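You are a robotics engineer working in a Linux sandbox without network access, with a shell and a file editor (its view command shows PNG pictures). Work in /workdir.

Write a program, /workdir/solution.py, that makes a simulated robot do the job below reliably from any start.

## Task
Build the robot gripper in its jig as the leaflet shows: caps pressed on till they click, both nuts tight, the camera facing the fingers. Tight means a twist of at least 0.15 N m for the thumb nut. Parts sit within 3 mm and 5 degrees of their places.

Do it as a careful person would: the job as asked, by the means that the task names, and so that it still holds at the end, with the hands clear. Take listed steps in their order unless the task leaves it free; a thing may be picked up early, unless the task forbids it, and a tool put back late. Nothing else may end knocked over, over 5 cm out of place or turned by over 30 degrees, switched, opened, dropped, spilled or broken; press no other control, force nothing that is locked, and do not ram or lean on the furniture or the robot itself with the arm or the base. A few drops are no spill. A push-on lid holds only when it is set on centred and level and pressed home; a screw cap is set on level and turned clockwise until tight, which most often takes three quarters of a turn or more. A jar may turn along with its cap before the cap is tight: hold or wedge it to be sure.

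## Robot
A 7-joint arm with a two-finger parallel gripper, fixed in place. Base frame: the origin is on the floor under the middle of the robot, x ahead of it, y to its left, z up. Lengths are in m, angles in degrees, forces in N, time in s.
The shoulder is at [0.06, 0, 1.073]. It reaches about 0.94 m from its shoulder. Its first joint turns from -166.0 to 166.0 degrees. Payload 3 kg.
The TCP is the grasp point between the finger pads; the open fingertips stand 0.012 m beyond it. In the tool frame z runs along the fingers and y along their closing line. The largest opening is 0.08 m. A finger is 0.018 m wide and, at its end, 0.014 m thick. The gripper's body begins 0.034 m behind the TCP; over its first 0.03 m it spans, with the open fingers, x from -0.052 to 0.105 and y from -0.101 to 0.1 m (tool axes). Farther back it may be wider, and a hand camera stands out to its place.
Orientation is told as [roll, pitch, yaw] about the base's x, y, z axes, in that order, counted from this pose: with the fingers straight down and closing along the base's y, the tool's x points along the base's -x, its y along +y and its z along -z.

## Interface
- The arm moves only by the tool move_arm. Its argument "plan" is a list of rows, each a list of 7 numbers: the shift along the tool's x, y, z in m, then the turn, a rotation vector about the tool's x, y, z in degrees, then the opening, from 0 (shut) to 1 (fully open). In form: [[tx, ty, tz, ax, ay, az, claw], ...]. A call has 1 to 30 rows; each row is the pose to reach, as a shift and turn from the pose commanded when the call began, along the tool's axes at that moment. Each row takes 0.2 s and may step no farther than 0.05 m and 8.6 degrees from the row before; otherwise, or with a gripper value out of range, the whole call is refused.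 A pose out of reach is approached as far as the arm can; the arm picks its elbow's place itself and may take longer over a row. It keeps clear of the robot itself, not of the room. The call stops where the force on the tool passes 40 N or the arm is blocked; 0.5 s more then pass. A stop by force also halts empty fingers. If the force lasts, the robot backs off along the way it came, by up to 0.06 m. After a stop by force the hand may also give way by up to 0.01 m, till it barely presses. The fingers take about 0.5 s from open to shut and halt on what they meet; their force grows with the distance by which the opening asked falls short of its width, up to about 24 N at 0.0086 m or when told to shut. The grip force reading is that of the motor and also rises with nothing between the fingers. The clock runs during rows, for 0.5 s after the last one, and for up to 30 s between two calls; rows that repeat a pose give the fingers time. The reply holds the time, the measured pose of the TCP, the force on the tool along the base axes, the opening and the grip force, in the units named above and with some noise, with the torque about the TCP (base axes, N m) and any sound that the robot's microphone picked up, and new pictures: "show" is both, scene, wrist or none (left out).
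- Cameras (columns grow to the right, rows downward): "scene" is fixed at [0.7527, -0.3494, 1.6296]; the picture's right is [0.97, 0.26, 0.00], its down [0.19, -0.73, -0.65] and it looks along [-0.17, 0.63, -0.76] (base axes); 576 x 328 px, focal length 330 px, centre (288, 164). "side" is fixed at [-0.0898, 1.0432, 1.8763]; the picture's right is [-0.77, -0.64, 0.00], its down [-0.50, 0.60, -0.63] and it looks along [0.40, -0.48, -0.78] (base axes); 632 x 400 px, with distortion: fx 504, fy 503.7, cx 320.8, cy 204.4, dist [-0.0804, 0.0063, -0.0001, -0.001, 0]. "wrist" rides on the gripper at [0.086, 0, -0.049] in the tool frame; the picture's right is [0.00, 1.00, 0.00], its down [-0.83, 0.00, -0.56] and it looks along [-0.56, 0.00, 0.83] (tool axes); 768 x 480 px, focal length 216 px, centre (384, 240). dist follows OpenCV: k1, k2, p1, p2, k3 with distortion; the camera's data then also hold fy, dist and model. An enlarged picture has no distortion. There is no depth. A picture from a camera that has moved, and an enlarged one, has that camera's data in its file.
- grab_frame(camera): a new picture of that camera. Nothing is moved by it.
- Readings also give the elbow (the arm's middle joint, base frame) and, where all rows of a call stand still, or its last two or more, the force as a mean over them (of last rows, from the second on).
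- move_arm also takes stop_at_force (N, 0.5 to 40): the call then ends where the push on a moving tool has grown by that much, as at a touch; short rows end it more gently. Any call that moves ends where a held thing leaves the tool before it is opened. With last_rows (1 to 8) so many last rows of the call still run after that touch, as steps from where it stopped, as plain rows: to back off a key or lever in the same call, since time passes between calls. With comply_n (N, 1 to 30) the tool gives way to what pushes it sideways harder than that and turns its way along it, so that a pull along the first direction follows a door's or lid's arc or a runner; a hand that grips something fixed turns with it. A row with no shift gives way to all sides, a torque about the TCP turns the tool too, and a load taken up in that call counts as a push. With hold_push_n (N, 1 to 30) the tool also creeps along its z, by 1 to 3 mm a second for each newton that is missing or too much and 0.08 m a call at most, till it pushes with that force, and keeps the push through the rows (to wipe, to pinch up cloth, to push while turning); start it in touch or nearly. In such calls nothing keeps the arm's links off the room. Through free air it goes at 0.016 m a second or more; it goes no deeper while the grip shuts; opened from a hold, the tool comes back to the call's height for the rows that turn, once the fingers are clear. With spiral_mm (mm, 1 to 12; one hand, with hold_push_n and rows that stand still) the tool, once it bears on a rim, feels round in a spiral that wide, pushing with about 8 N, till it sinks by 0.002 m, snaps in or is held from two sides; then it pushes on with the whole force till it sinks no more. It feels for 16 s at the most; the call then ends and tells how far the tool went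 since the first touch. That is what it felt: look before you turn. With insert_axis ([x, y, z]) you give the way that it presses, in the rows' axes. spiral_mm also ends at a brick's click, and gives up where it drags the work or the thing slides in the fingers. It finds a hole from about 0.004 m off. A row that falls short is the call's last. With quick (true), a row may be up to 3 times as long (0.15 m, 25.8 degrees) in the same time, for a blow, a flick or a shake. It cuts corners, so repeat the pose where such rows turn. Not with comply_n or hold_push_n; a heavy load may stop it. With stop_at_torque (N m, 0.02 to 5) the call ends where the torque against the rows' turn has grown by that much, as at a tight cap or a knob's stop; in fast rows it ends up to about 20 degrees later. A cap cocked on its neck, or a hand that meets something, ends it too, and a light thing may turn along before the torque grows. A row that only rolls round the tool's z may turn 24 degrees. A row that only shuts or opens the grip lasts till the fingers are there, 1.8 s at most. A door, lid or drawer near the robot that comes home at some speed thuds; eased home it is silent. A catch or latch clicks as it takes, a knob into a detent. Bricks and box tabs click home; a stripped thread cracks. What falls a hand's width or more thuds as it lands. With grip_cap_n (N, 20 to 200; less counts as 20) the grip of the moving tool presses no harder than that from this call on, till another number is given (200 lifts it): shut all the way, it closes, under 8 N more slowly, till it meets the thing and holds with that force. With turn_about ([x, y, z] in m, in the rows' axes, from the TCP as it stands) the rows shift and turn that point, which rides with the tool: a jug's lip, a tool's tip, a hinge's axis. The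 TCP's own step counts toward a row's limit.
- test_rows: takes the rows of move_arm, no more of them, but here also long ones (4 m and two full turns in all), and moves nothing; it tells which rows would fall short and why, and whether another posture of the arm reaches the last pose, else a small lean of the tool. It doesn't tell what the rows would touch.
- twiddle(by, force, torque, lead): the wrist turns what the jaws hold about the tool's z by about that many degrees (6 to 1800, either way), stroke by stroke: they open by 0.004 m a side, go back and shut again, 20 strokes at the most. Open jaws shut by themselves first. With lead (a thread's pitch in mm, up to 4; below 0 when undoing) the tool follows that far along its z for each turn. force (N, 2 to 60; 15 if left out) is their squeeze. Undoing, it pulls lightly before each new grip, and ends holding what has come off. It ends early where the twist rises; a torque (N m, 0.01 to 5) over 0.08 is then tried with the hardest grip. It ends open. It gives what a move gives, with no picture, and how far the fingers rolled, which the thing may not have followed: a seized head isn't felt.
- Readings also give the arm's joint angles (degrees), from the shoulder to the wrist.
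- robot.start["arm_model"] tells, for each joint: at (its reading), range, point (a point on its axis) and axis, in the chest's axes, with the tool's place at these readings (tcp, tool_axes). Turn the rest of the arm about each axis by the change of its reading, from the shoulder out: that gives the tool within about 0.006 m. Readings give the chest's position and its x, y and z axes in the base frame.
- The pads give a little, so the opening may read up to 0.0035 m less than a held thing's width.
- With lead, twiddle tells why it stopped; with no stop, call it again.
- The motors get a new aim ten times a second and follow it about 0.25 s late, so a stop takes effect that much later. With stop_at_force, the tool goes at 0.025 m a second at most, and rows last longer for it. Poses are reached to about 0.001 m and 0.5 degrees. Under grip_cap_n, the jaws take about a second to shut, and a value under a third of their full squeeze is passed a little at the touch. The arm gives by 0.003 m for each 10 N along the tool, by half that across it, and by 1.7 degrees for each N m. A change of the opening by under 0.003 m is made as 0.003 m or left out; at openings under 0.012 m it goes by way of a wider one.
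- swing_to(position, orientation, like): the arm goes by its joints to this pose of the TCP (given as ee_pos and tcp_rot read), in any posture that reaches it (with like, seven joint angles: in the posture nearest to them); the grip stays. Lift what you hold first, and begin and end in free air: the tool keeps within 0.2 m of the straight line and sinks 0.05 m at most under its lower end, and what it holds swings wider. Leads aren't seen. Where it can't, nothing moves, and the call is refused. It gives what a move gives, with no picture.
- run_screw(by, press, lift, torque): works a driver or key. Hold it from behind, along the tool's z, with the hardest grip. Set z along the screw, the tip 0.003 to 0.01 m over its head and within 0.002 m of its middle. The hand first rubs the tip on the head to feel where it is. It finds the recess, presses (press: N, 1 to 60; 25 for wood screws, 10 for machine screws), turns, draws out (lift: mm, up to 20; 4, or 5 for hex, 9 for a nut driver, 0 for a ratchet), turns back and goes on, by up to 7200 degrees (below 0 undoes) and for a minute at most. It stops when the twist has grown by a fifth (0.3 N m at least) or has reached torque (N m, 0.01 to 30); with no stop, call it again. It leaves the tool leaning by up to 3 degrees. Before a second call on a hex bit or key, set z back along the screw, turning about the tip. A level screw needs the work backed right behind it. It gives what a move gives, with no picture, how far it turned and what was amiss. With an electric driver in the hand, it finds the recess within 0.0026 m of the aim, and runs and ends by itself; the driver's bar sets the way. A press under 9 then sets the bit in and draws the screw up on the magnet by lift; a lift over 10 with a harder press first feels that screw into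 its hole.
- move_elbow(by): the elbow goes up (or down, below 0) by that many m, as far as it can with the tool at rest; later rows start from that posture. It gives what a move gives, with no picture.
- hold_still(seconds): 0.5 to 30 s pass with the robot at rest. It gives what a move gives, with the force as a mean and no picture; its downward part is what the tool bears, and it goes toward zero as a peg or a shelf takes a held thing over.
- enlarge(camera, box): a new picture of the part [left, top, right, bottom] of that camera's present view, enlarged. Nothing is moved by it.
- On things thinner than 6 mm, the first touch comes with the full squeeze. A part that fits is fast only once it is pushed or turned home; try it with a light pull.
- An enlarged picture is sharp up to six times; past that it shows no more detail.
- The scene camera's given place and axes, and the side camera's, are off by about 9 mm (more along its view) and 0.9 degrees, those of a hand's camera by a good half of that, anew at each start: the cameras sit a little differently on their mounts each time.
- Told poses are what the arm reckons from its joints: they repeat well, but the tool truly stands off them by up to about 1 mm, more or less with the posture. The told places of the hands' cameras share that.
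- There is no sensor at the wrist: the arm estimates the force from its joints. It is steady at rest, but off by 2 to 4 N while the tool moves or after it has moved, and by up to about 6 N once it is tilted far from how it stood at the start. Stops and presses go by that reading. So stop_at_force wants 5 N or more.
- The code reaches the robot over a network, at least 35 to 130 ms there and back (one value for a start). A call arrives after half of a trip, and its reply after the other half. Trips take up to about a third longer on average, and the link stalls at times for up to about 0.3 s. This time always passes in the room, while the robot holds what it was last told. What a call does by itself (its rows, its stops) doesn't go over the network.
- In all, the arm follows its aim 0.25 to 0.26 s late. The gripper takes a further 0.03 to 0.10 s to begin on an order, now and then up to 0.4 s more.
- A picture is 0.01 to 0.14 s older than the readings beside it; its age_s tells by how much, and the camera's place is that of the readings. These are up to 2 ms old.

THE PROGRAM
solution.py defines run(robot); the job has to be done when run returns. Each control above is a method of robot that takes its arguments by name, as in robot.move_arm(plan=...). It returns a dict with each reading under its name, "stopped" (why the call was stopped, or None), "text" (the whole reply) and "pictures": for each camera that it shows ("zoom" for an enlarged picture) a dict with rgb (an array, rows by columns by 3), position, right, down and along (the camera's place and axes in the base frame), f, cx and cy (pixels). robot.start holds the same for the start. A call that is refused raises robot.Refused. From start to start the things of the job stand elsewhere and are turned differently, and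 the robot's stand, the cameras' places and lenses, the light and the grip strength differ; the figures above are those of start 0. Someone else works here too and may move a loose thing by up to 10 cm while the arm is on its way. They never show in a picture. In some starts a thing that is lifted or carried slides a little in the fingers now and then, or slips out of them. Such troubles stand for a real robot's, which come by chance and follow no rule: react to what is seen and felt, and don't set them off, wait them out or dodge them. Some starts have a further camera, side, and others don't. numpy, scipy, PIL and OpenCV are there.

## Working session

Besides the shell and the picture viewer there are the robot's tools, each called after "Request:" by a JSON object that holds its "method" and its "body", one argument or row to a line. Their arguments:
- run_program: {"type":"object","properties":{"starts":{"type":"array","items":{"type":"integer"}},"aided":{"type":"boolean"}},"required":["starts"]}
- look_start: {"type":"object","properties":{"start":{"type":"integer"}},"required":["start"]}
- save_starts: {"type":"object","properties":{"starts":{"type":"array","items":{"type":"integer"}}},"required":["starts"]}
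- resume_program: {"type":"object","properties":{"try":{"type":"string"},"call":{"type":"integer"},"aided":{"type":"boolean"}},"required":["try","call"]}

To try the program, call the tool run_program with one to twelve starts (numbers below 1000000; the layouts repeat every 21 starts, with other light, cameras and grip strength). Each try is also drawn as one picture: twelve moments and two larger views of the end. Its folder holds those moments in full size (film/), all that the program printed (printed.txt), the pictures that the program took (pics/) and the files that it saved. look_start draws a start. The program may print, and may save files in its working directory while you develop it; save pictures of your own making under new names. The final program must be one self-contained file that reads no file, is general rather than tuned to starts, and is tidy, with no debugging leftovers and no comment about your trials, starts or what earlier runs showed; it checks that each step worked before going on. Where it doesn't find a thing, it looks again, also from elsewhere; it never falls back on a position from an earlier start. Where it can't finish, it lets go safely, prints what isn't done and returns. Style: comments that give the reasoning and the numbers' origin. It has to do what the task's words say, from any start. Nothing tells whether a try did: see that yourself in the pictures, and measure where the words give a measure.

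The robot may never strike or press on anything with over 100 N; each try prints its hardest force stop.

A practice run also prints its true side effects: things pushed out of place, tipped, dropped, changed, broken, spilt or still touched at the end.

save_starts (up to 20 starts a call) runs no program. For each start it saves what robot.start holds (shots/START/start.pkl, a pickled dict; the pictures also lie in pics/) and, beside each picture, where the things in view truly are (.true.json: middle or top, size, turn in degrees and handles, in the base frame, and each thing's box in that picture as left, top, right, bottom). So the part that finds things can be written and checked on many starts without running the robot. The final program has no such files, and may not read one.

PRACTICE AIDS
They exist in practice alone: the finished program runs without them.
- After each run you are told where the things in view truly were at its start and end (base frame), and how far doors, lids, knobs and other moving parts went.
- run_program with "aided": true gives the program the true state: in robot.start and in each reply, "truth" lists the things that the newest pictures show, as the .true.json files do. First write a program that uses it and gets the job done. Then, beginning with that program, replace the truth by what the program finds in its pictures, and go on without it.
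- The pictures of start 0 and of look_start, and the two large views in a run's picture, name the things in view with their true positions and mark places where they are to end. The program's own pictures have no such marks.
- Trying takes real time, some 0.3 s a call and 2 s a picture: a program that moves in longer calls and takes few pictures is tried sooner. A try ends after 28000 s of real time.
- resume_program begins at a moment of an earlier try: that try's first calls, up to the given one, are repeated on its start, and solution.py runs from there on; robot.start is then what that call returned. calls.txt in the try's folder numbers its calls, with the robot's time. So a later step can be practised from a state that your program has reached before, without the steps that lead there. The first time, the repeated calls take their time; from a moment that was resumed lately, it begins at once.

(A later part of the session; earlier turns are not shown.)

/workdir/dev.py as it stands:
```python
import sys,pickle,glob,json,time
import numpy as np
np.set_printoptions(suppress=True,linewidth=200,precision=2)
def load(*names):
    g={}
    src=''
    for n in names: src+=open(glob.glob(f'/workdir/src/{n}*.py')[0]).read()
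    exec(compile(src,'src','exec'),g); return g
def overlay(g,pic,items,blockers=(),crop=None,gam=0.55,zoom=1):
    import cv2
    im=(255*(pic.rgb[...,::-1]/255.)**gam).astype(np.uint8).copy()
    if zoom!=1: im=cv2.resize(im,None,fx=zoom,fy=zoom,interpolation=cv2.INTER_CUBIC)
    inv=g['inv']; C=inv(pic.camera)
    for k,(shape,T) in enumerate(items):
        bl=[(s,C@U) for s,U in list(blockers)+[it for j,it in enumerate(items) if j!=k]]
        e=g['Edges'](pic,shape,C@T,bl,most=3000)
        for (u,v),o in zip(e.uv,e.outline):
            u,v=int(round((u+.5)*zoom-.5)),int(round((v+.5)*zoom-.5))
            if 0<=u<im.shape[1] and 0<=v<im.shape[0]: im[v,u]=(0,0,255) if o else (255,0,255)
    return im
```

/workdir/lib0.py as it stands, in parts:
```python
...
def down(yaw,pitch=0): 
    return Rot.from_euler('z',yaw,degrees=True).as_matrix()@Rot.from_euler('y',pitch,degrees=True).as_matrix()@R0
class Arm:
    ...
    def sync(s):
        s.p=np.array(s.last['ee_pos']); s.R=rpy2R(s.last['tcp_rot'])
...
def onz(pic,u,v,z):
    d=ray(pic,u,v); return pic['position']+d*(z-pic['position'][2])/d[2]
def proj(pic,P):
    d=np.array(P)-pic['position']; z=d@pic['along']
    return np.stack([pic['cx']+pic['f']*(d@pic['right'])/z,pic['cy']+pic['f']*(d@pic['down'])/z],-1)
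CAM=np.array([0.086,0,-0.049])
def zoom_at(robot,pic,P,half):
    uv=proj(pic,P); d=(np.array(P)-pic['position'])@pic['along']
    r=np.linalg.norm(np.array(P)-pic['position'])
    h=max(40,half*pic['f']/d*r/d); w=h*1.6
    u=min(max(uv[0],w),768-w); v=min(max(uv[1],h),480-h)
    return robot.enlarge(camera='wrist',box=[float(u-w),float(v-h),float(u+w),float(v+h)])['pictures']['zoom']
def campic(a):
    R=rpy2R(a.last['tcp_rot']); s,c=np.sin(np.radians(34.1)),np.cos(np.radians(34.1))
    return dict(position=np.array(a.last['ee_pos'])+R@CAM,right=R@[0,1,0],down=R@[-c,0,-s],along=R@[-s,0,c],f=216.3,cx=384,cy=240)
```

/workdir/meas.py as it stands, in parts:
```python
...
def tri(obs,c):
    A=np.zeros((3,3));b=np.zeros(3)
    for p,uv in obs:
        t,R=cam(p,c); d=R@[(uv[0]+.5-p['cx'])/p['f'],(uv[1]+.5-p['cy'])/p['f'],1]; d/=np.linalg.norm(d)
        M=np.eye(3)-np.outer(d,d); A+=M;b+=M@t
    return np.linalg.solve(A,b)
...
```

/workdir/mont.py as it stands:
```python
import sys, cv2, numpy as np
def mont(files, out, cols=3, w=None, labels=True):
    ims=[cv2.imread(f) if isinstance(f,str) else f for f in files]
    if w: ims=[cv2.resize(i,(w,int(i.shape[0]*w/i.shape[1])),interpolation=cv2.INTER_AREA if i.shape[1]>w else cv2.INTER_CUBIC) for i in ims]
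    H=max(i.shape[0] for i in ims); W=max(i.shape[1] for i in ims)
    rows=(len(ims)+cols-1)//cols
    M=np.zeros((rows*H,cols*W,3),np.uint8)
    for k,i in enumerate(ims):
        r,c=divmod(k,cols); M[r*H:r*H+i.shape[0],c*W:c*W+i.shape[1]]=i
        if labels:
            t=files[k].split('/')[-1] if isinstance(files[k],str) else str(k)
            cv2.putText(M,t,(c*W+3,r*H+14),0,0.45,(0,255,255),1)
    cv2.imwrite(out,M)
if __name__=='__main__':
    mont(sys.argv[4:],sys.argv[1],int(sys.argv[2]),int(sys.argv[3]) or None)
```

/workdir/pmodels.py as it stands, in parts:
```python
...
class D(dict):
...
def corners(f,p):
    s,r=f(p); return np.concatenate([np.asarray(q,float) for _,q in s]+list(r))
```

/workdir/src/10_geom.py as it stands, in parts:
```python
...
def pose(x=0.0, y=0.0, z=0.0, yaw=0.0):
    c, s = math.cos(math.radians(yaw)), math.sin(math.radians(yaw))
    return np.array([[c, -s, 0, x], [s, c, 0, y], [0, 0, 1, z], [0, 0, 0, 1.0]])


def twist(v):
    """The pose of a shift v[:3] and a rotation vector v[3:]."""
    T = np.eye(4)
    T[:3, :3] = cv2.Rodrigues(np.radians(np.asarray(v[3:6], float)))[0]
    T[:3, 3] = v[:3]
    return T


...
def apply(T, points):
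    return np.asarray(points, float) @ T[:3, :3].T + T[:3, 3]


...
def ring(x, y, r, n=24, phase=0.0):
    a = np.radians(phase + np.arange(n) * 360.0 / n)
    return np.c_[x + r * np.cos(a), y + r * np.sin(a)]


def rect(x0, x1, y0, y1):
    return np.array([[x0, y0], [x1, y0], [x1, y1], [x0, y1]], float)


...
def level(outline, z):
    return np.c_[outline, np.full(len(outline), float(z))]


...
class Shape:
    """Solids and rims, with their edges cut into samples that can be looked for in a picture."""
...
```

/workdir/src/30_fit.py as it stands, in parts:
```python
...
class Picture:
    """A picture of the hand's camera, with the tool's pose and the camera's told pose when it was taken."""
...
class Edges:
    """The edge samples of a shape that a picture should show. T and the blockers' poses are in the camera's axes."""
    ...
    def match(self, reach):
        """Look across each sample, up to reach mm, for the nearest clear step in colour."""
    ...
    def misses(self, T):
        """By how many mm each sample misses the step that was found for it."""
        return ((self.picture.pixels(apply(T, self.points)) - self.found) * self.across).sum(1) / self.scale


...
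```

View /workdir/v/a.png

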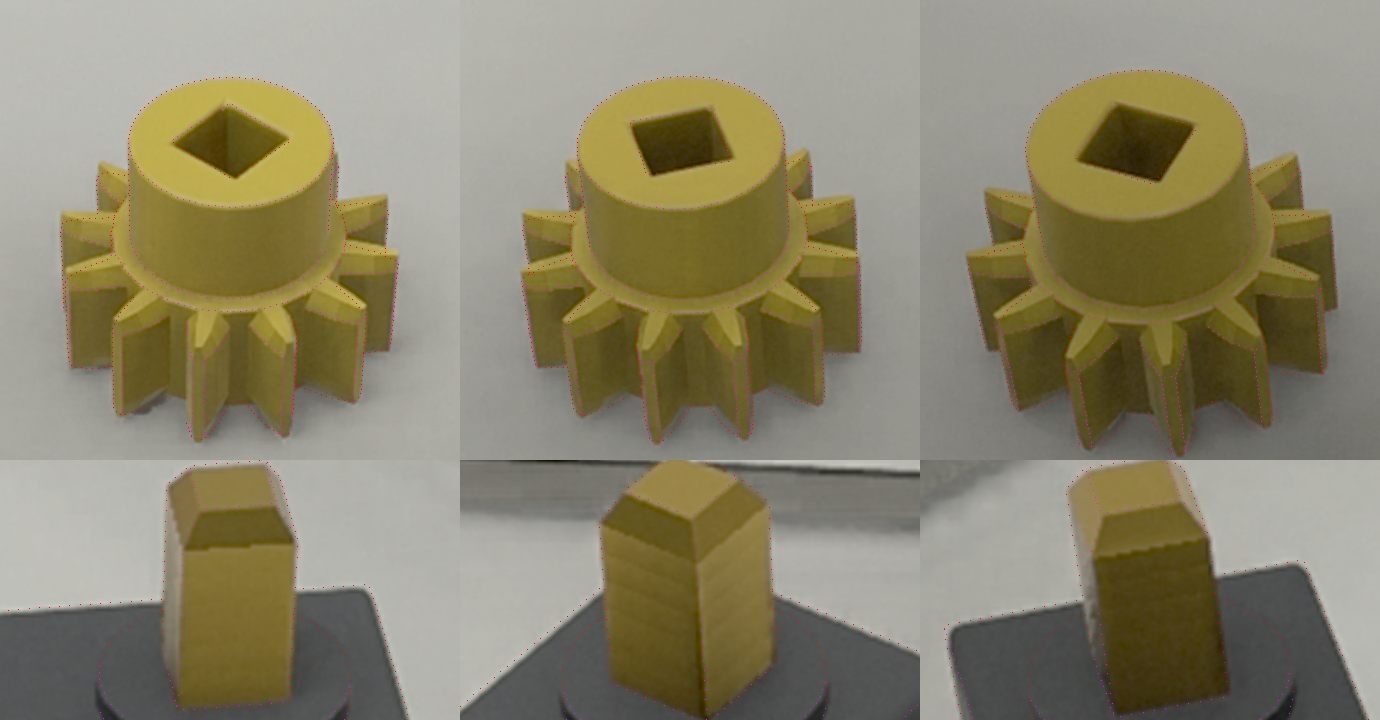

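```bash
cd /workdir; cat > truth.py <<'E'
import json,glob
def truth(i):
    th={}
    for f in sorted(glob.glob(f'/workdir/shots/{i}/pics/*.true.json')):
        for t in json.load(open(f))['things']: th[(t['name'],tuple(t['centre']))]=t
    return list(th.values())
E
python3 - <<'E'
from truth import *
import numpy as np
for i in range(20):
    T=truth(i); r=sorted([(round(1000*np.hypot(t['centre'][0]-.06,t['centre'][1])),t['name']) for t in T])
    print(i,r[0],'|',[x for x in r if x[0]>770], set(t['tilt'] for t in T))
E
python3 - <<'E'
import sys; sys.path.insert(0,'/workdir')
import pickle,cv2,numpy as np
from lib0 import proj
from mont import mont
ims=[]
for i in range(20):
    s=pickle.load(open(f'/workdir/shots/{i}/start.pkl','rb')); p=s['pictures']['scene']
    X,Y=np.meshgrid(np.arange(-.1,1.2,.0035),np.arange(1.05,-.35,-.0035))
    uv=proj(p,np.stack([X,Y,X*0+.74],-1)).astype(np.float32)
    im=cv2.remap(p['rgb'][...,::-1],uv[...,0]-.5,uv[...,1]-.5,cv2.INTER_CUBIC)
    for r in (.79,.87): cv2.circle(im,(int(.16/.0035),int(1.05/.0035)),int(r/.0035),(0,0,255),1)
    ims.append(im)
mont(ims,'/workdir/v/a.png',5)
E
```

```text
0 (480, 'pin cap') | [(779, 'servo'), (806, 'pinion'), (819, 'finger pad'), (824, 'pin cap'), (827, 'finger'), (871, 'pin cap')] {0}
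1 (467, 'guide link') | [(771, 'finger pad'), (776, 'gear link'), (813, 'guide link'), (827, 'finger')] {0}
2 (484, 'finger pad') | [(772, 'gear link'), (773, 'guide link'), (779, 'guide link'), (826, 'pin cap')] {0}
3 (448, 'pin cap') | [(773, 'guide link'), (779, 'finger pad'), (787, 'wrist camera'), (844, 'finger'), (853, 'cover')] {0}
4 (384, 'finger pad') | [(787, 'pin cap'), (827, 'finger')] {0}
5 (419, 'pinion') | [(778, 'gear link'), (877, 'cover')] {0}
6 (456, 'gear link') | [(786, 'gripper frame'), (800, 'pin cap'), (800, 'wrist camera')] {0}
7 (391, 'pin cap') | [(822, 'finger')] {0}
8 (394, 'pinion') | [(780, 'pin cap')] {0}
9 (415, 'gear link') | [(794, 'pin cap'), (803, 'pin cap'), (824, 'finger pad')] {0}
10 (452, 'finger pad') | [(778, 'guide link'), (778, 'wrist camera'), (802, 'gear link')] {0}
11 (494, 'servo') | [(776, 'finger'), (780, 'pinion'), (789, 'pin cap'), (809, 'finger'), (813, 'finger pad'), (819, 'gear link')] {0}
12 (491, 'pin cap') | [(781, 'finger'), (808, 'gear link'), (812, 'wrist camera'), (814, 'finger'), (828, 'pin cap')] {0}
13 (451, 'finger') | [(807, 'guide link'), (835, 'finger'), (835, 'pinion')] {0}
14 (425, 'guide link') | [(797, 'gear link')] {0}
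15 (469, 'guide link') | [(784, 'finger'), (794, 'finger'), (825, 'finger pad')] {0}
16 (394, 'pin cap') | [(805, 'pin cap')] {0}
17 (414, 'gear link') | [(784, 'gear link')] {0}
18 (388, 'guide link') | [(857, 'guide link')] {0}
19 (388, 'finger') | [(790, 'guide link')] {0}
```

View /workdir/v/a.png

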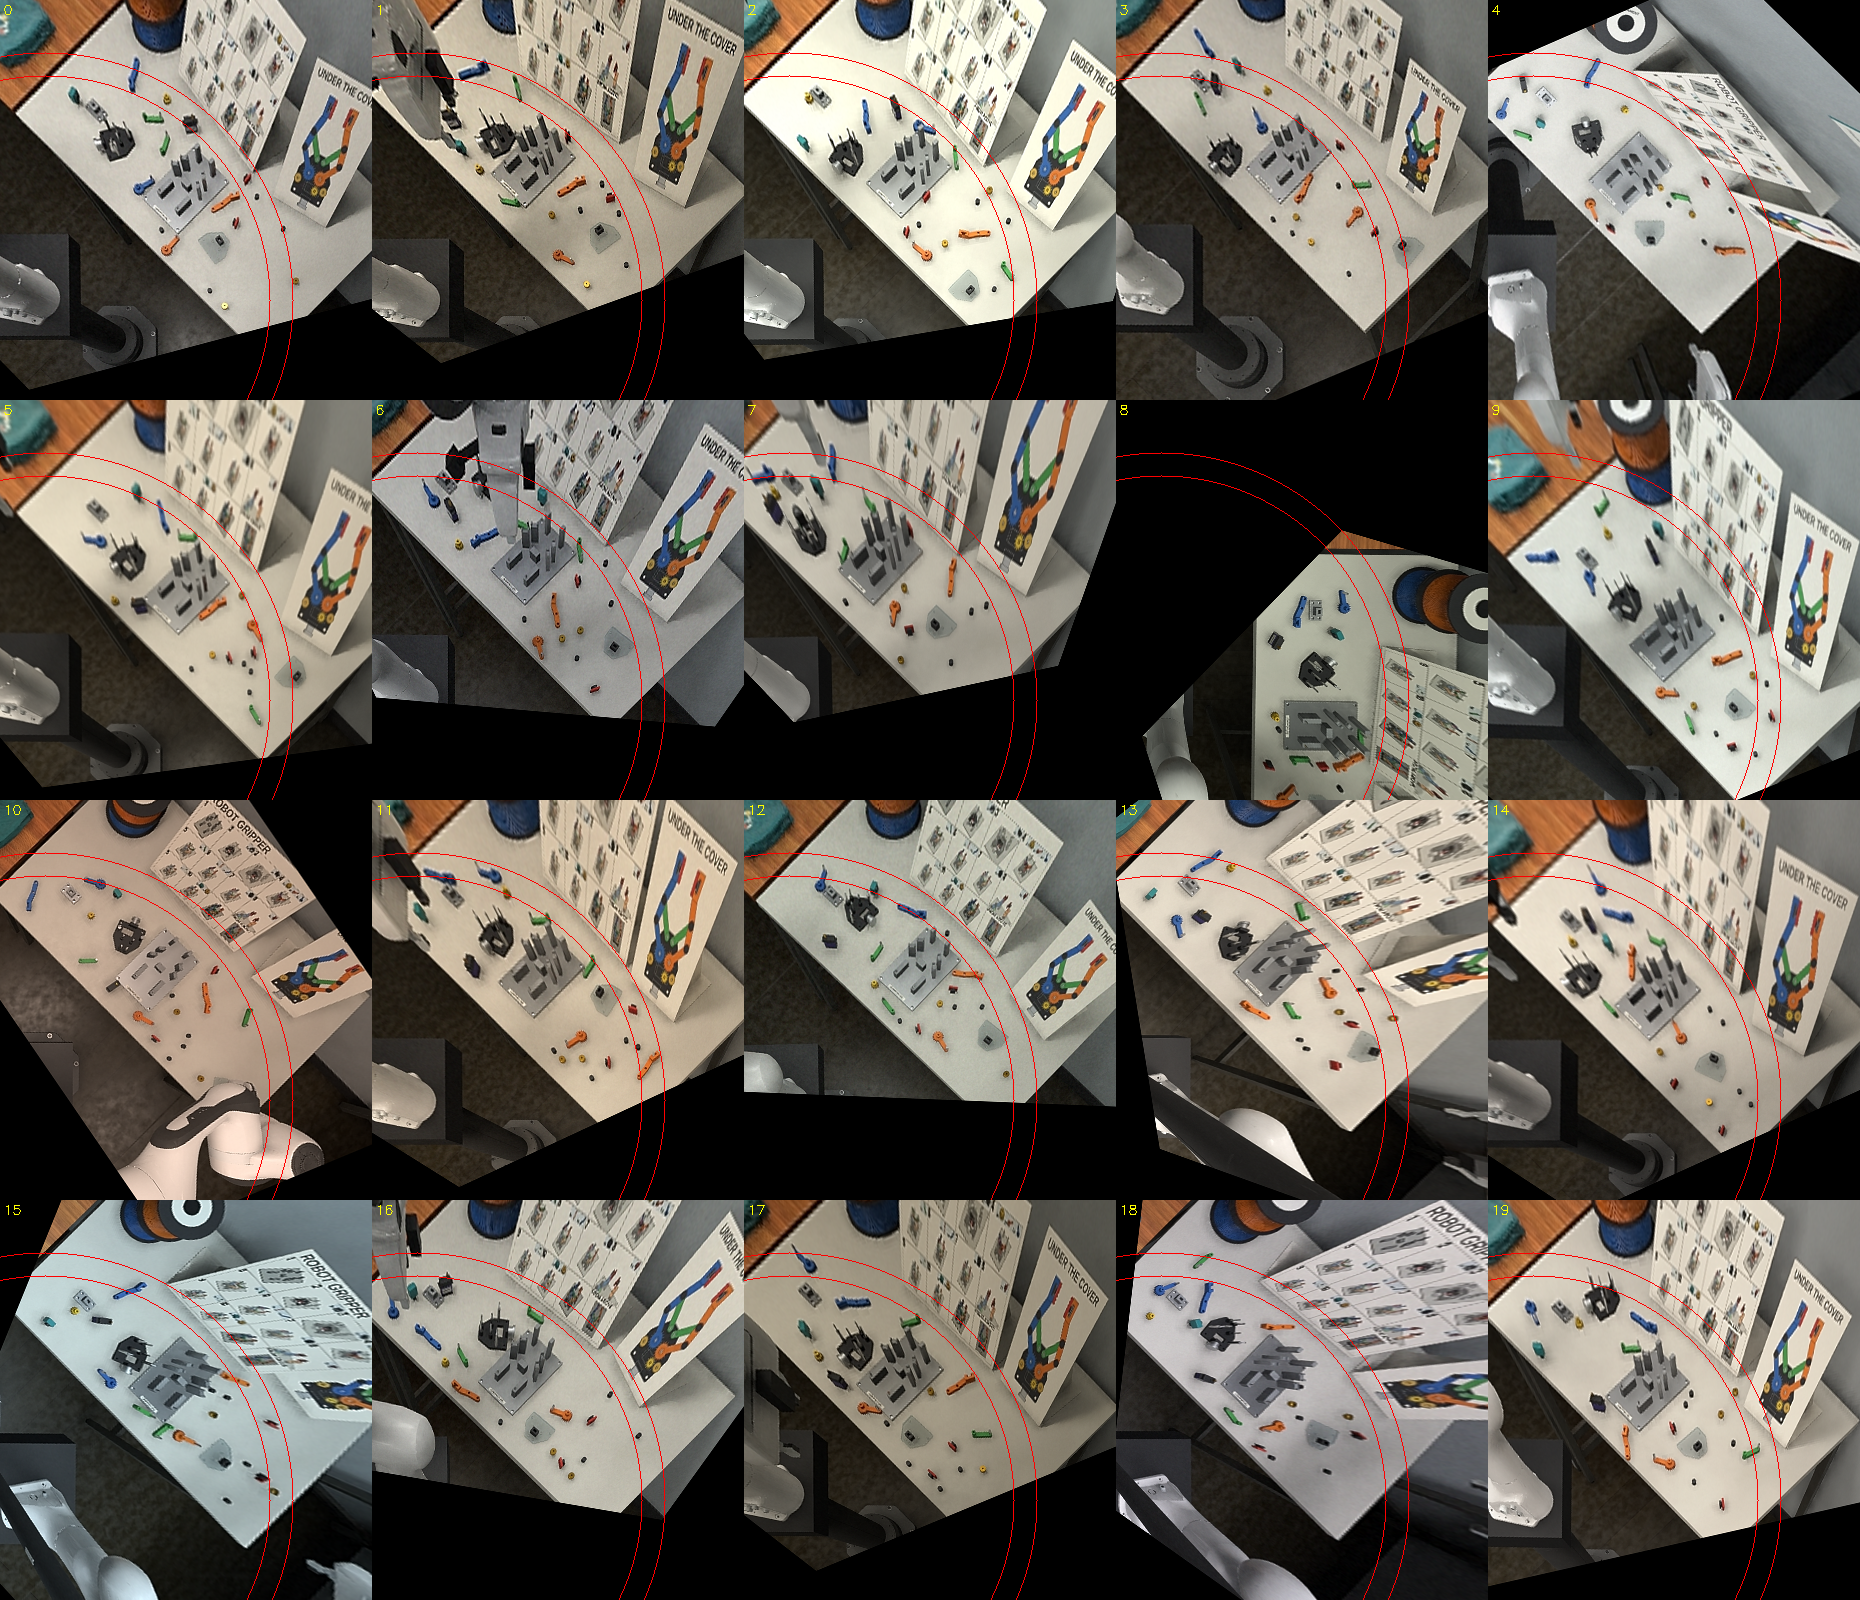

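```bash
cd /workdir
cat lib0.py > solution.py; cat >> solution.py <<'E'
import time,os
def run(robot):
    a=Arm(robot); out={}
    def keep(name,z):
        z['ee']=a.last['ee_pos']; z['rot']=a.last['tcp_rot']; z['q']=a.last['joint angles']; z['w']=a.last['width']; out.setdefault(name,[]).append(z)
    def go(p,R=None,**k):
        r=a.go(p,R,**k); a.sync(); return r
    go([0.6,0.3,1.0],down(0))
    for w in (1,0.6,0.35,0.2,0):
        r=go([0.7,0.05,0.95],down(0),claw=w,hold=6); print(w,r['width'],r['finger_force'])
        keep('jaws',robot.enlarge(camera='wrist',box=[192,240,576,480])['pictures']['zoom'])
        if w in(0.6,0.2): keep('jaws',robot.enlarge(camera='wrist',box=[280,300,488,430])['pictures']['zoom'])
    # nut
    P=onz(robot.start['pictures']['scene'],295,285,0.74); print('nut',P)
    for yaw,back,h in [(0,0.15,0.125),(0,0.03,0.12),(90,0.15,0.11),(160,0.1,0.12)]:
        R=down(yaw); f=np.array([np.cos(np.radians(yaw)),np.sin(np.radians(yaw)),0])
        go(P-f*back+[0,0,h]-R@CAM,R,claw=1,hold=2); keep('nut',zoom_at(robot,campic(a),P,0.03))
    # hand seen by the scene camera
    sc=robot.start['pictures']['scene']
    H=np.array([0.62,0.05,1.12])
    for yaw,pitch in ((105,0),(15,0),(-75,0),(15,-50),(105,0)):
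        go(H,down(yaw,pitch) if yaw!=105 or len(out.get('hand',[]))==0 else Rot.from_euler('x',-50,degrees=True).as_matrix()@down(15),claw=0.6,hold=2)
        u,v=proj(sc,H+[0,0,0.07]); keep('hand',robot.enlarge(camera='scene',box=[u-112,v-70,u+112,v+70])['pictures']['zoom'])
    # small moves
    go([0.55,0.35,0.9],down(45),hold=2)
    for d in (0.0003,0.0003,0.0003,-0.0003,-0.0003,0.001,-0.001,0):
        r=robot.move_arm(plan=[[d,0,0,0,0,0,0.6]]*2,show='wrist'); p=r['pictures']['wrist']
        print('small',d,r['clock'],r['ee_pos'],p['position'],p['right'],r['wrist_force'])
    for k in range(4): r=robot.hold_still(seconds=0.5); print(r['ee_pos'],r['tcp_rot'],r['wrist_force'],r['moment'])
    print({k:v for k,v in r.items() if k not in('text','pictures')})
    a.last=r; a.sync()
    # reach
    go([0.7,0.0,0.85],down(0),hold=1)
    for yaw in (0,90,180):
      go([0.7,0.0,0.85],down(yaw),hold=1)
      for pitch in (0,-15,-30,-45):
        R=Rot.from_euler('y',pitch,degrees=True).as_matrix()@down(yaw)
        lo,hi=0.75,0.95
        for it in range(6):
            m=(lo+hi)/2
            row=[*(a.R.T@(np.array([0.06+m,0,0.75])-a.p)),*Rot.from_matrix(a.R.T@R).as_rotvec(degrees=True),0.6]
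            t=robot.test_rows(plan=[[float(x) for x in row]])
            if yaw==0 and pitch==0 and it<3: print(m,{k:v for k,v in t.items() if k!='pictures'})
            bad='short' in t['text'] and 'no row' not in t['text'].lower() and 'none' not in t['text'].lower()
            lo,hi=(lo,m) if bad else (m,hi)
        print('reach',yaw,pitch,lo)
    # table touch
    go([0.62,0.08,0.85],down(90)); go([0.62,0.08,0.757],down(0),claw=0,hold=3)
    for k in range(2):
        r=a.go([0.62,0.08,0.74],stop_at_force=6,step=0.002); print(r['text']); a.sync()
        r=robot.hold_still(seconds=0.5); print(r['ee_pos'],r['wrist_force'])
        r=robot.move_arm(plan=[[0,0,0.002,0,0,0,0]]*3); print(r['ee_pos'],r['wrist_force'],r['moment'])
        r=robot.move_arm(plan=[[0,0,0.002,0,0,0,0]]*3); print(r['ee_pos'],r['wrist_force'],r['moment'])
        a.last=r; a.sync(); go([0.62,0.08,0.765],claw=0)
    go([0.62,0.08,0.9])
    pickle.dump(out,open('survey1.pkl','wb'))
E
```

```text
(no output)
```

Request:
{"method": "run_program", "body": {
  "starts": [0]
}}

```text
start 0: the program ran to its end; ended at 95 s after 133 calls; force stops 0; side effects: none; picture: runs/005_start0/film.png
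truly, at the start (base frame, m): gripper frame middle [0.326, 0.527, 0.764], turned -72.0 degrees; servo middle [0.586, 0.575, 0.76], turned 7.0 degrees; pinion middle [0.504, 0.673, 0.744], turned -120.0 degrees; gear link middle [0.423, 0.38, 0.748], turned 31.0 degrees; guide link middle [0.457, 0.607, 0.748], turned -2.0 degrees; finger middle [0.394, 0.757, 0.743], turned -176.0 degrees; finger pad middle [0.734, 0.253, 0.745], turned 159.0 degrees; gear link middle [0.511, 0.177, 0.748], turned 47.0 degrees; guide link middle [0.496, 0.519, 0.748], turned 71.0 degrees; finger middle [0.7, 0.323, 0.743], turned -74.0 degrees; finger pad middle [0.774, 0.402, 0.745], turned 140.0 degrees; cover middle [0.668, 0.181, 0.745], turned -53.0 degrees; wrist camera middle [0.202, 0.664, 0.753], turned -116.0 degrees; pin cap middle [0.481, 0.23, 0.741], turned 2.0 degrees; pin cap middle [0.899, 0.234, 0.741], turned 32.0 degrees; pin cap middle [0.809, 0.344, 0.741], turned 49.0 degrees
truly, at the end (base frame, m): gripper frame middle [0.326, 0.527, 0.764], turned -72.0 degrees; servo middle [0.586, 0.575, 0.76], turned 7.0 degrees; pinion middle [0.504, 0.673, 0.744], turned -120.0 degrees; gear link middle [0.423, 0.38, 0.748], turned 31.0 degrees; guide link middle [0.457, 0.607, 0.748], turned -2.0 degrees; finger middle [0.394, 0.757, 0.743], turned -176.0 degrees; finger pad middle [0.734, 0.253, 0.745], turned 159.0 degrees; gear link middle [0.511, 0.177, 0.748], turned 47.0 degrees; guide link middle [0.496, 0.519, 0.748], turned 71.0 degrees; finger middle [0.7, 0.323, 0.743], turned -74.0 degrees; finger pad middle [0.774, 0.402, 0.745], turned 140.0 degrees; cover middle [0.668, 0.181, 0.745], turned -53.0 degrees; wrist camera middle [0.202, 0.664,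 0.753], turned -116.0 degrees; pin cap middle [0.481, 0.23, 0.741], turned 2.0 degrees; pin cap middle [0.899, 0.234, 0.741], turned 32.0 degrees; pin cap middle [0.809, 0.344, 0.741], turned 49.0 degrees
rm is stretched; short by 0.054 m and 0.0 degrees; no clear posture reaches the last pose from here)'}
0.8 {'stopped': None, 'text': 'every row is in reach', 'every row is in reach': ''}
0.825 {'stopped': None, 'text': 'would fall short: row 1 (row 1: the arm is stretched; short by 0.029 m and 0.0 degrees; no clear posture reaches the last pose from here)', 'would fall short': 'row 1 (row 1: the arm is stretched; short by 0.029 m and 0.0 degrees; no clear posture reaches the last pose from here)'}
reach 0 0 0.8
reach 0 -15 0.84375
reach 0 -30 0.875
reach 0 -45 0.8875
reach 90 0 0.8
reach 90 -15 0.84375
reach 90 -30 0.875
reach 90 -45 0.8875
reach 180 0 0.8
reach 180 -15 0.84375
reach 180 -30 0.875
reach 180 -45 0.8875
STOP stopped in row 8: the force on the tool changed by as much as was asked; the commanded pose now lies on the row's line, as far along as the tool got
clock: 82.1
ee_pos: [0.6193, 0.0793, 0.7468]
tcp_rot: [-0.1, 0.2, 0.1]
wrist_force: [-0.1, -1.6, 2.1]
moment: [0.13, 0.04, 0.23]
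width: 0.0
finger_force: 17.3
joint angles: [-20.1, 41.0, 25.4, 118.8, -37.0, 28.2, 33.1]
elbow: [0.32, -0.0569, 1.2621]
joints allow a turn about the tool's z of: [150.0, -260.0]
chest position: [-0.0001, 0.0001, 1.073]
chest axes: [[1.0, 0.0, 0.0], [0.0, 1.0, 0.0], [0.0, 0.0, 1.0]]
stopped in row 8: the force on the tool changed by as much as was asked; the commanded pose now lies on the row's line, as far along as the tool got
[0.6194, 0.0793, 0.7468] [0.3, -1.5, 1.3]
[0.6194, 0.0793, 0.7468] [-1.4, -1.7, 5.8] [0.17, 0.05, 0.25]
[0.6194, 0.0793, 0.7467] [-3.3, -2.1, 10.9] [0.17, 0.08, 0.27]
STOP stopped in row 10: the force on the tool changed by as much as was asked; the commanded pose now lies on the row's line, as far along as the tool got
clock: 88.9
ee_pos: [0.6203, 0.0807, 0.7469]
tcp_rot: [-0.1, 0.2, 0.1]
wrist_force: [0.0, -0.6, 2.7]
moment: [-0.09, 0.19, 0.04]
width: 0.0
finger_force: 17.2
joint angles: [-19.6, 41.0, 25.1, 118.7, -36.5, 28.2, 32.9]
elbow: [0.3199, -0.056, 1.2621]
joints allow a turn about the tool's z of: [150.0, -260.0]
chest position: [-0.0001, 0.0001, 1.073]
chest axes: [[1.0, 0.0, 0.0], [0.0, 1.0, 0.0], [0.0, 0.0, 1.0]]
stopped in row 10: the force on the tool changed by as much as was asked; the commanded pose now lies on the row's line, as far along as the tool got
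[0.6203, 0.0807, 0.7469] [0.8, 0.2, 0.8]
[0.6203, 0.0806, 0.7469] [-0.9, -0.5, 5.3] [-0.04, 0.19, 0.06]
[0.6203, 0.0806, 0.7468] [-2.7, -0.8, 10.3] [-0.05, 0.24, 0.06]
```

```bash
cd /workdir; head -21 runs/005_start0/printed.txt | cut -c1-420; python3 - <<'E'
import cv2,pickle,numpy as np
from mont import mont
S=pickle.load(open('runs/005_start0/survey1.pkl','rb'))
g=lambda p:(255*(p['rgb'][...,::-1]/255.)**.55).astype(np.uint8)
mont([g(S['jaws'][k]) for k in (0,2,5,6)],'v/a.png',2)
mont([g(S['hand'][k])[:,100:668] for k in range(5)]+[np.vstack([np.hstack([cv2.resize(g(p)[::-1,::-1][90:390,234:534],(240,240)) for p in S['nut'][j:j+2]]) for j in (0,2)])],'v/b.png',3)
E
```

```text
1 0.08 0.0
0.6 0.048 0.1
0.35 0.028 0.0
0.2 0.016 0.1
0 0.0 18.8
nut [ 0.68475909 -0.0194461   0.74      ]
small 0.0003 45.5 [0.5486, 0.3504, 0.9006] [0.4888 0.2893 0.9495] [-7.113e-01  7.029e-01 -5.000e-04] [1.0, 0.2, 1.1]
small 0.0003 46.5 [0.5486, 0.3504, 0.9006] [0.4888 0.2893 0.9495] [-7.113e-01  7.029e-01 -5.000e-04] [1.0, 0.2, 1.2]
small 0.0003 47.5 [0.5477, 0.3499, 0.9005] [0.4878 0.2887 0.9495] [-0.7113  0.7029 -0.0009] [1.3, 0.2, 0.9]
small -0.0003 48.5 [0.5477, 0.35, 0.9004] [0.4878 0.2887 0.9494] [-7.113e-01  7.029e-01 -7.000e-04] [1.3, 0.2, 0.9]
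small -0.0003 49.5 [0.5487, 0.3504, 0.9003] [0.4887 0.2894 0.9495] [-7.113e-01  7.029e-01 -2.000e-04] [1.1, 0.0, 0.8]
small 0.001 50.6 [0.5476, 0.3501, 0.9006] [0.4877 0.2888 0.9494] [-7.111e-01  7.030e-01 -7.000e-04] [1.1, 0.2, 0.8]
small -0.001 51.6 [0.5488, 0.3505, 0.9003] [0.4887 0.2894 0.9496] [-7.112e-01  7.030e-01 -3.000e-04] [1.0, 0.1, 0.5]
small 0 52.6 [0.5488, 0.3504, 0.9004] [0.4887 0.2893 0.9496] [-7.112e-01  7.030e-01 -6.000e-04] [1.1, 0.0, 0.5]
[0.5488, 0.3504, 0.9004] [0.0, -0.1, 45.3] [0.9, 0.0, 0.6] [-0.16, -0.06, 0.02]
[0.5488, 0.3504, 0.9004] [0.0, -0.1, 45.3] [1.0, 0.0, 0.6] [-0.17, -0.05, 0.02]
[0.5488, 0.3504, 0.9004] [0.0, -0.1, 45.3] [1.1, 0.0, 0.5] [-0.16, -0.03, 0.02]
[0.5488, 0.3504, 0.9004] [0.0, -0.1, 45.3] [1.0, 0.1, 0.5] [-0.17, -0.04, 0.03]
{'stopped': None, 'clock': 57.0, 'ee_pos': [0.5488, 0.3504, 0.9004], 'tcp_rot': [0.0, -0.1, 45.3], 'wrist_force': [1.0, 0.1, 0.5], 'mean force': [1.03, 0.04, 0.54], 'moment': [-0.17, -0.04, 0.03], 'width': 0.0476, 'finger_force': 0.0, 'joint angles': [-10.5, 32.1, 49.0, 114.4, -32.7, 48.0, 11.7], 'elbow': [0.2819, 0.022, 1.3119], 'chest position': [-0.0001, 0.0001, 1.073], 'chest axes': [[1.0, 0.0, 0.0], [0.0, 1.0, 0
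0.85 {'stopped': None, 'text': 'would fall short: row 1 (row 1: the arm is stretched; short by 0.054 m and 0.0 degrees; no clear posture reaches the last pose from here)', 'would fall short': 'row 1 (row 1: the arm is stretched; short by 0.054 m and 0.0 degrees; no clear posture reaches the last pose from here)'}
0.8 {'stopped': None, 'text': 'every row is in reach', 'every row is in reach': ''}
```

View /workdir/v/a.png

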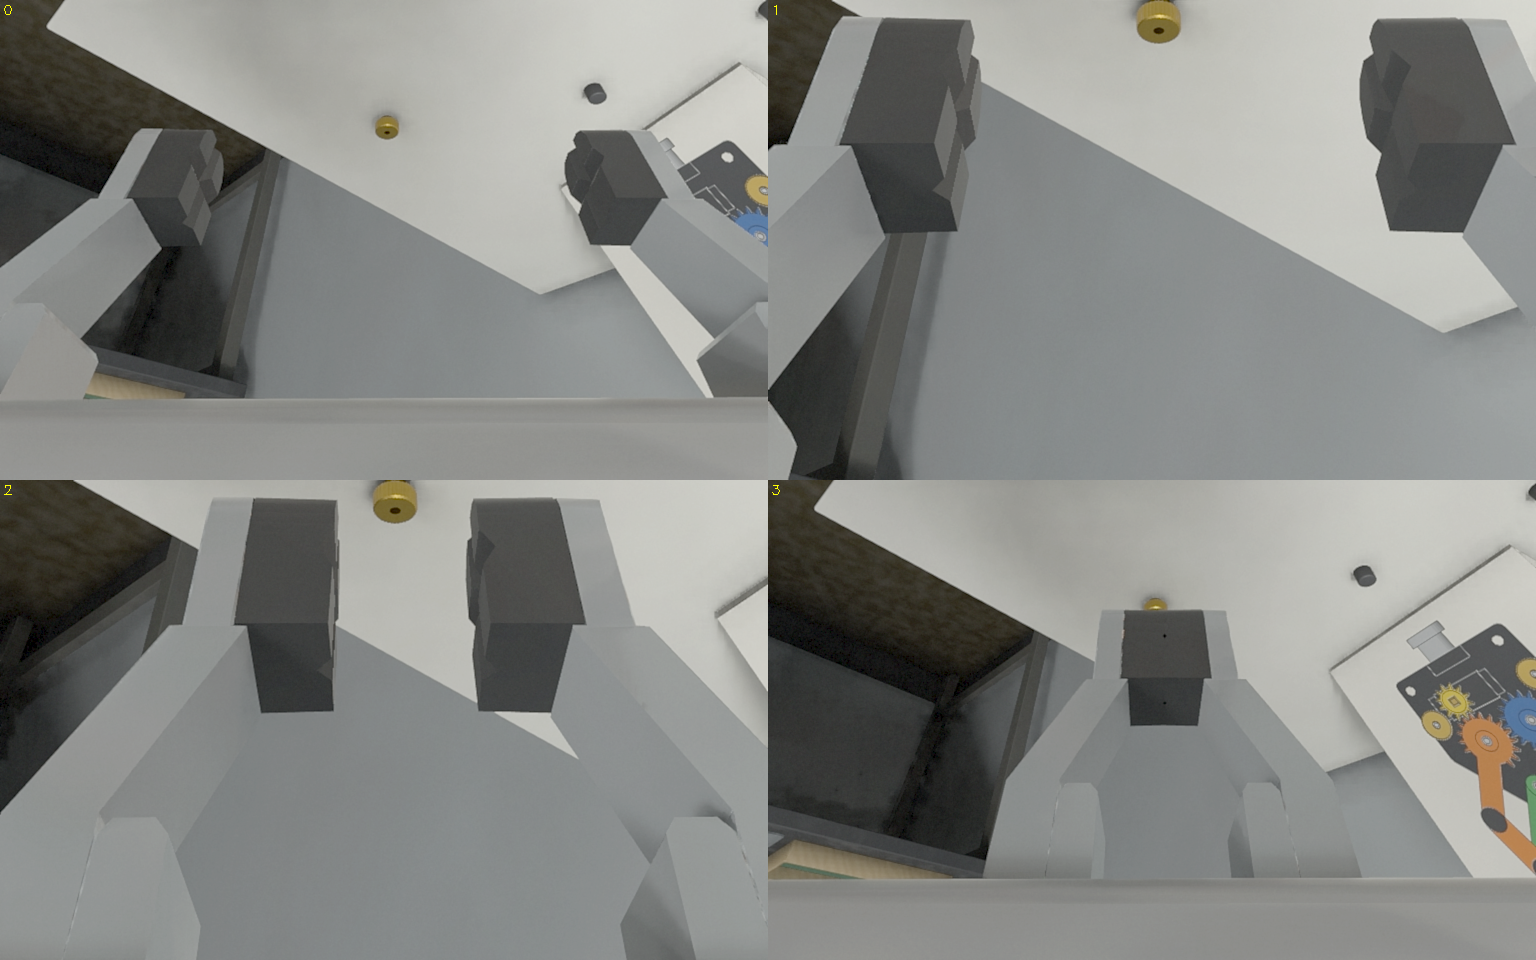

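View /workdir/v/b.png

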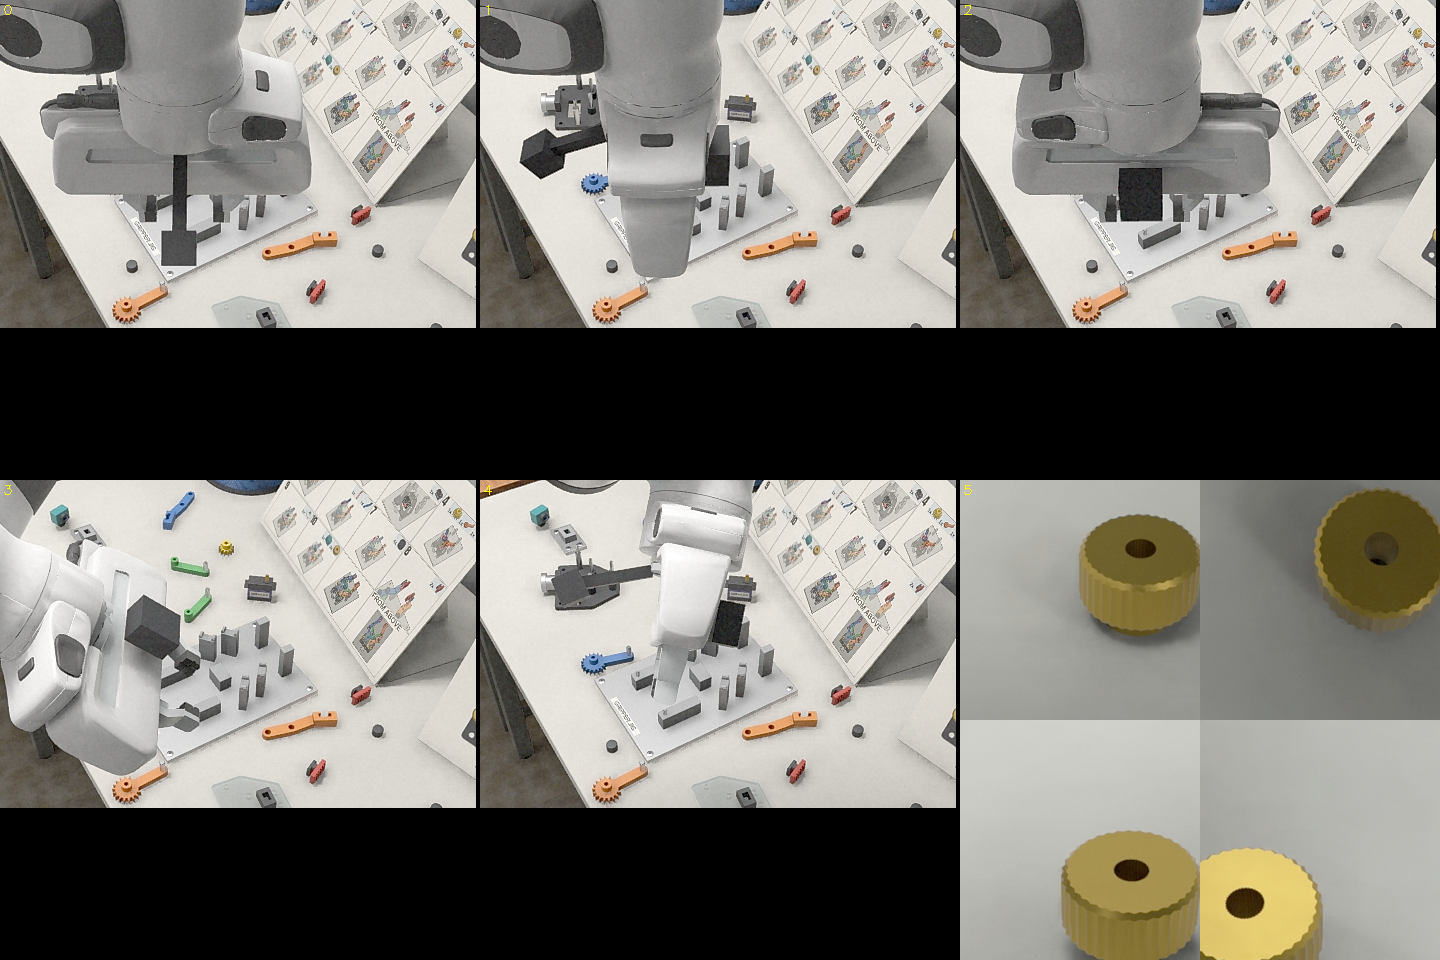

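```bash
cd /workdir; cat lib0.py > solution.py; cat >> solution.py <<'E'
def run(robot):
    np.set_printoptions(suppress=True,linewidth=200,precision=2)
    a=Arm(robot)
    a.go([0.6,0.3,1.0],down(0)); a.go([0.55,0.35,0.9],down(45),hold=3)
    R=down(45); p0=np.array([0.55,0.35,0.9]); cmd=np.zeros(3)
    def st(r): return np.r_[R.T@(np.array(r['ee_pos'])-p0)*1e3,np.array(r['tcp_rot'])-[0,0,45]]
    def mv(rows,**k):
        nonlocal cmd
        r=robot.move_arm(plan=[[*(float(x)/1e3 for x in (np.array(q)-cmd)),0,0,0,1] for q in rows],**k); cmd=np.array(rows[-1],float); return st(r)-np.r_[cmd,0,0,0]
    print('init',st(a.last))
    for ax in (0,1):
        print('stairs',ax)
        for k in [1,2,3,4,5,6,7,8,9,10,9,8,7,6,5,4]:
            q=np.zeros(3); q[ax]=.25*k; e=mv([q]); print(q[ax],e[:3]+q,e[3:])
    rng=np.random.default_rng(0)
    for name in ('plain','hold','dither','down','slow'):
        E=[]
        for k in range(8):
            q=rng.uniform(-3,3,3); 
            if name=='plain': e=mv([q])
            if name=='hold': e=mv([q]*12)
            if name=='dither': e=mv([q+[A*np.cos(j*1.57),A*np.sin(j*1.57),0] for j,A in enumerate(np.linspace(2.5,0,13))])
            if name=='down': e=mv([q-[0,0,12],q-[0,0,12],q-[0,0,8],q-[0,0,4],q])
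            if name=='slow': e=mv([q-[0,0,d] for d in (12,12,8,4,0)],stop_at_force=8)
            E.append(e)
        E=np.array(E); print(name,E.mean(0),E.std(0)); print(E[:,:3].T)
E
python3 - <<'E'
from pmodels import *
from mont import mont
from scipy.optimize import least_squares
S=pickle.load(open('runs/005_start0/survey1.pkl','rb')); st=pickle.load(open('pfit.pkl','rb')); cal=st['cal'][:6]
def jaws(p,w):
    s=[]
    for q in (-1,1):
        M=pose(p.dx,p.dy,0,0)@np.diag([1,q,1,1.])@pose(0,w/2)
        s.append(('k',apply(M,np.r_[level(rect(-p.a,p.a,p.i0,p.t0),p.z0),level(rect(-p.a1,p.a1,p.i1,p.t1),p.z1)])))
        s.append(('g',apply(M,np.r_[level(rect(-p.b,p.b,p.t0,p.o0),p.z0),level(rect(-p.b1,p.b1,p.t1,p.o1),p.z1)])))
        s.append(('g',apply(M,np.r_[level(rect(-p.b,p.b,p.t0,p.o0),p.z0),level(rect(-p.c,p.c,p.u0,p.u1),p.z2)])))
    return s,[]
def nut(p): return [('y',np.r_[rod(0,0,p.r,p.z0+p.b,p.h-p.b),rod(0,0,p.r-p.b,p.z0,p.h)]),('y',rod(0,0,p.c,0,p.z0))],[level(ring(0,0,p.bore),p.h)]
def fit(f,p,views,fix):
  for reach in (3,2,1.5,1,.7,.5,.4,.4):
    keys=[k for k in p if k not in fix.split()]; A=[];b=[];W=[]
    for pic,T,arg in views:
        ff=lambda q:f(q,*arg); sh=Shape(*ff(p)); e=Edges(pic,sh,T,most=1500); e.match(reach); r=e.misses(T); P0=e.points; en=sh.ends[e.index]; t=sh.share[e.index][:,None]; J=[]
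        for k in keys:
            d=(corners(ff,D(p,**{k:p[k]+.01}))-sh.corners); e.points=P0+(d[en[:,0]]*(1-t)+d[en[:,1]]*t); J.append((e.misses(T)-r)/.01)
        A.append(np.array(J).T);b.append(r);W.append(e.weight)
    A=np.concatenate(A);b=np.concatenate(b);W=np.concatenate(W);m=np.zeros(len(keys)); s=reach/3
    for _ in range(4):
        w=.3*W/s**2/(1+((b+A@m)/s)**2)**2; m=-np.linalg.solve(A.T@(w[:,None]*A)+np.eye(len(keys)),A.T@(w*b))
    for k,d in zip(keys,m): p[k]+=d
  print(' '.join(f'{k}={v:.2f}' for k,v in p.items()))
p=D(dx=0,dy=0,a=8.7,a1=8.7,i0=0,i1=0,t0=10,t1=10,z0=-6.5,z1=12,b=8.7,b1=8.7,o0=15,o1=15,c=10.5,u0=19,u1=26,z2=-26)
V=[]
for z in S['jaws']:
    pic=Picture(z); pic.camera=g['CAMERA_MOUNT']@twist(cal); V.append((pic,inv(pic.camera),(z['w']*1e3,)))
fit(jaws,p,V,'z2 z1')
ims=[overlay(g,V[k][0],[(Shape(*jaws(p,*V[k][2])),np.eye(4))]) for k in (0,5)]
import meas
P=meas.tri([(S['nut'][i],(767-234-u*1.25,479-90-v*1.25)) for i,(u,v) in {0:(180,68),1:(182,68),2:(171,150),3:(45,183)}.items()],meas.C)*1e3; print(P)
n=D(r=11,z0=4,b=.8,h=P[2]-735.3,c=7,bore=2.8,x=P[0],y=P[1])
def nutw(p):
    s,r=nut(p); T=pose(p.x,p.y,735); return [(c,apply(T,q)) for c,q in s],[apply(T,q) for q in r]
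V=[]
for z in S['nut']:
    pic=Picture(z); pic.camera=pic.told@twist(cal); V.append((pic,inv(pic.camera),()))
fit(nutw,n,V,'')
ims+=[overlay(g,V[k][0],[(Shape(*nutw(n)),np.eye(4))]) for k in (0,2)]
cv2.imwrite('v/a.png',np.vstack([np.hstack(ims[:2]),np.hstack(ims[2:])[60:330]]))
E
```

```text
dx=0.11 dy=-0.10 a=8.74 a1=5.74 i0=-0.04 i1=0.01 t0=8.15 t1=10.94 z0=-5.43 z1=12.00 b=9.85 b1=5.79 o0=14.20 o1=14.95 c=10.16 u0=19.20 u1=27.93 z2=-26.00
[695.38 -31.91 748.13]
r=10.12 z0=3.21 b=0.02 h=13.41 c=6.29 bore=2.71 x=695.52 y=-31.87
```

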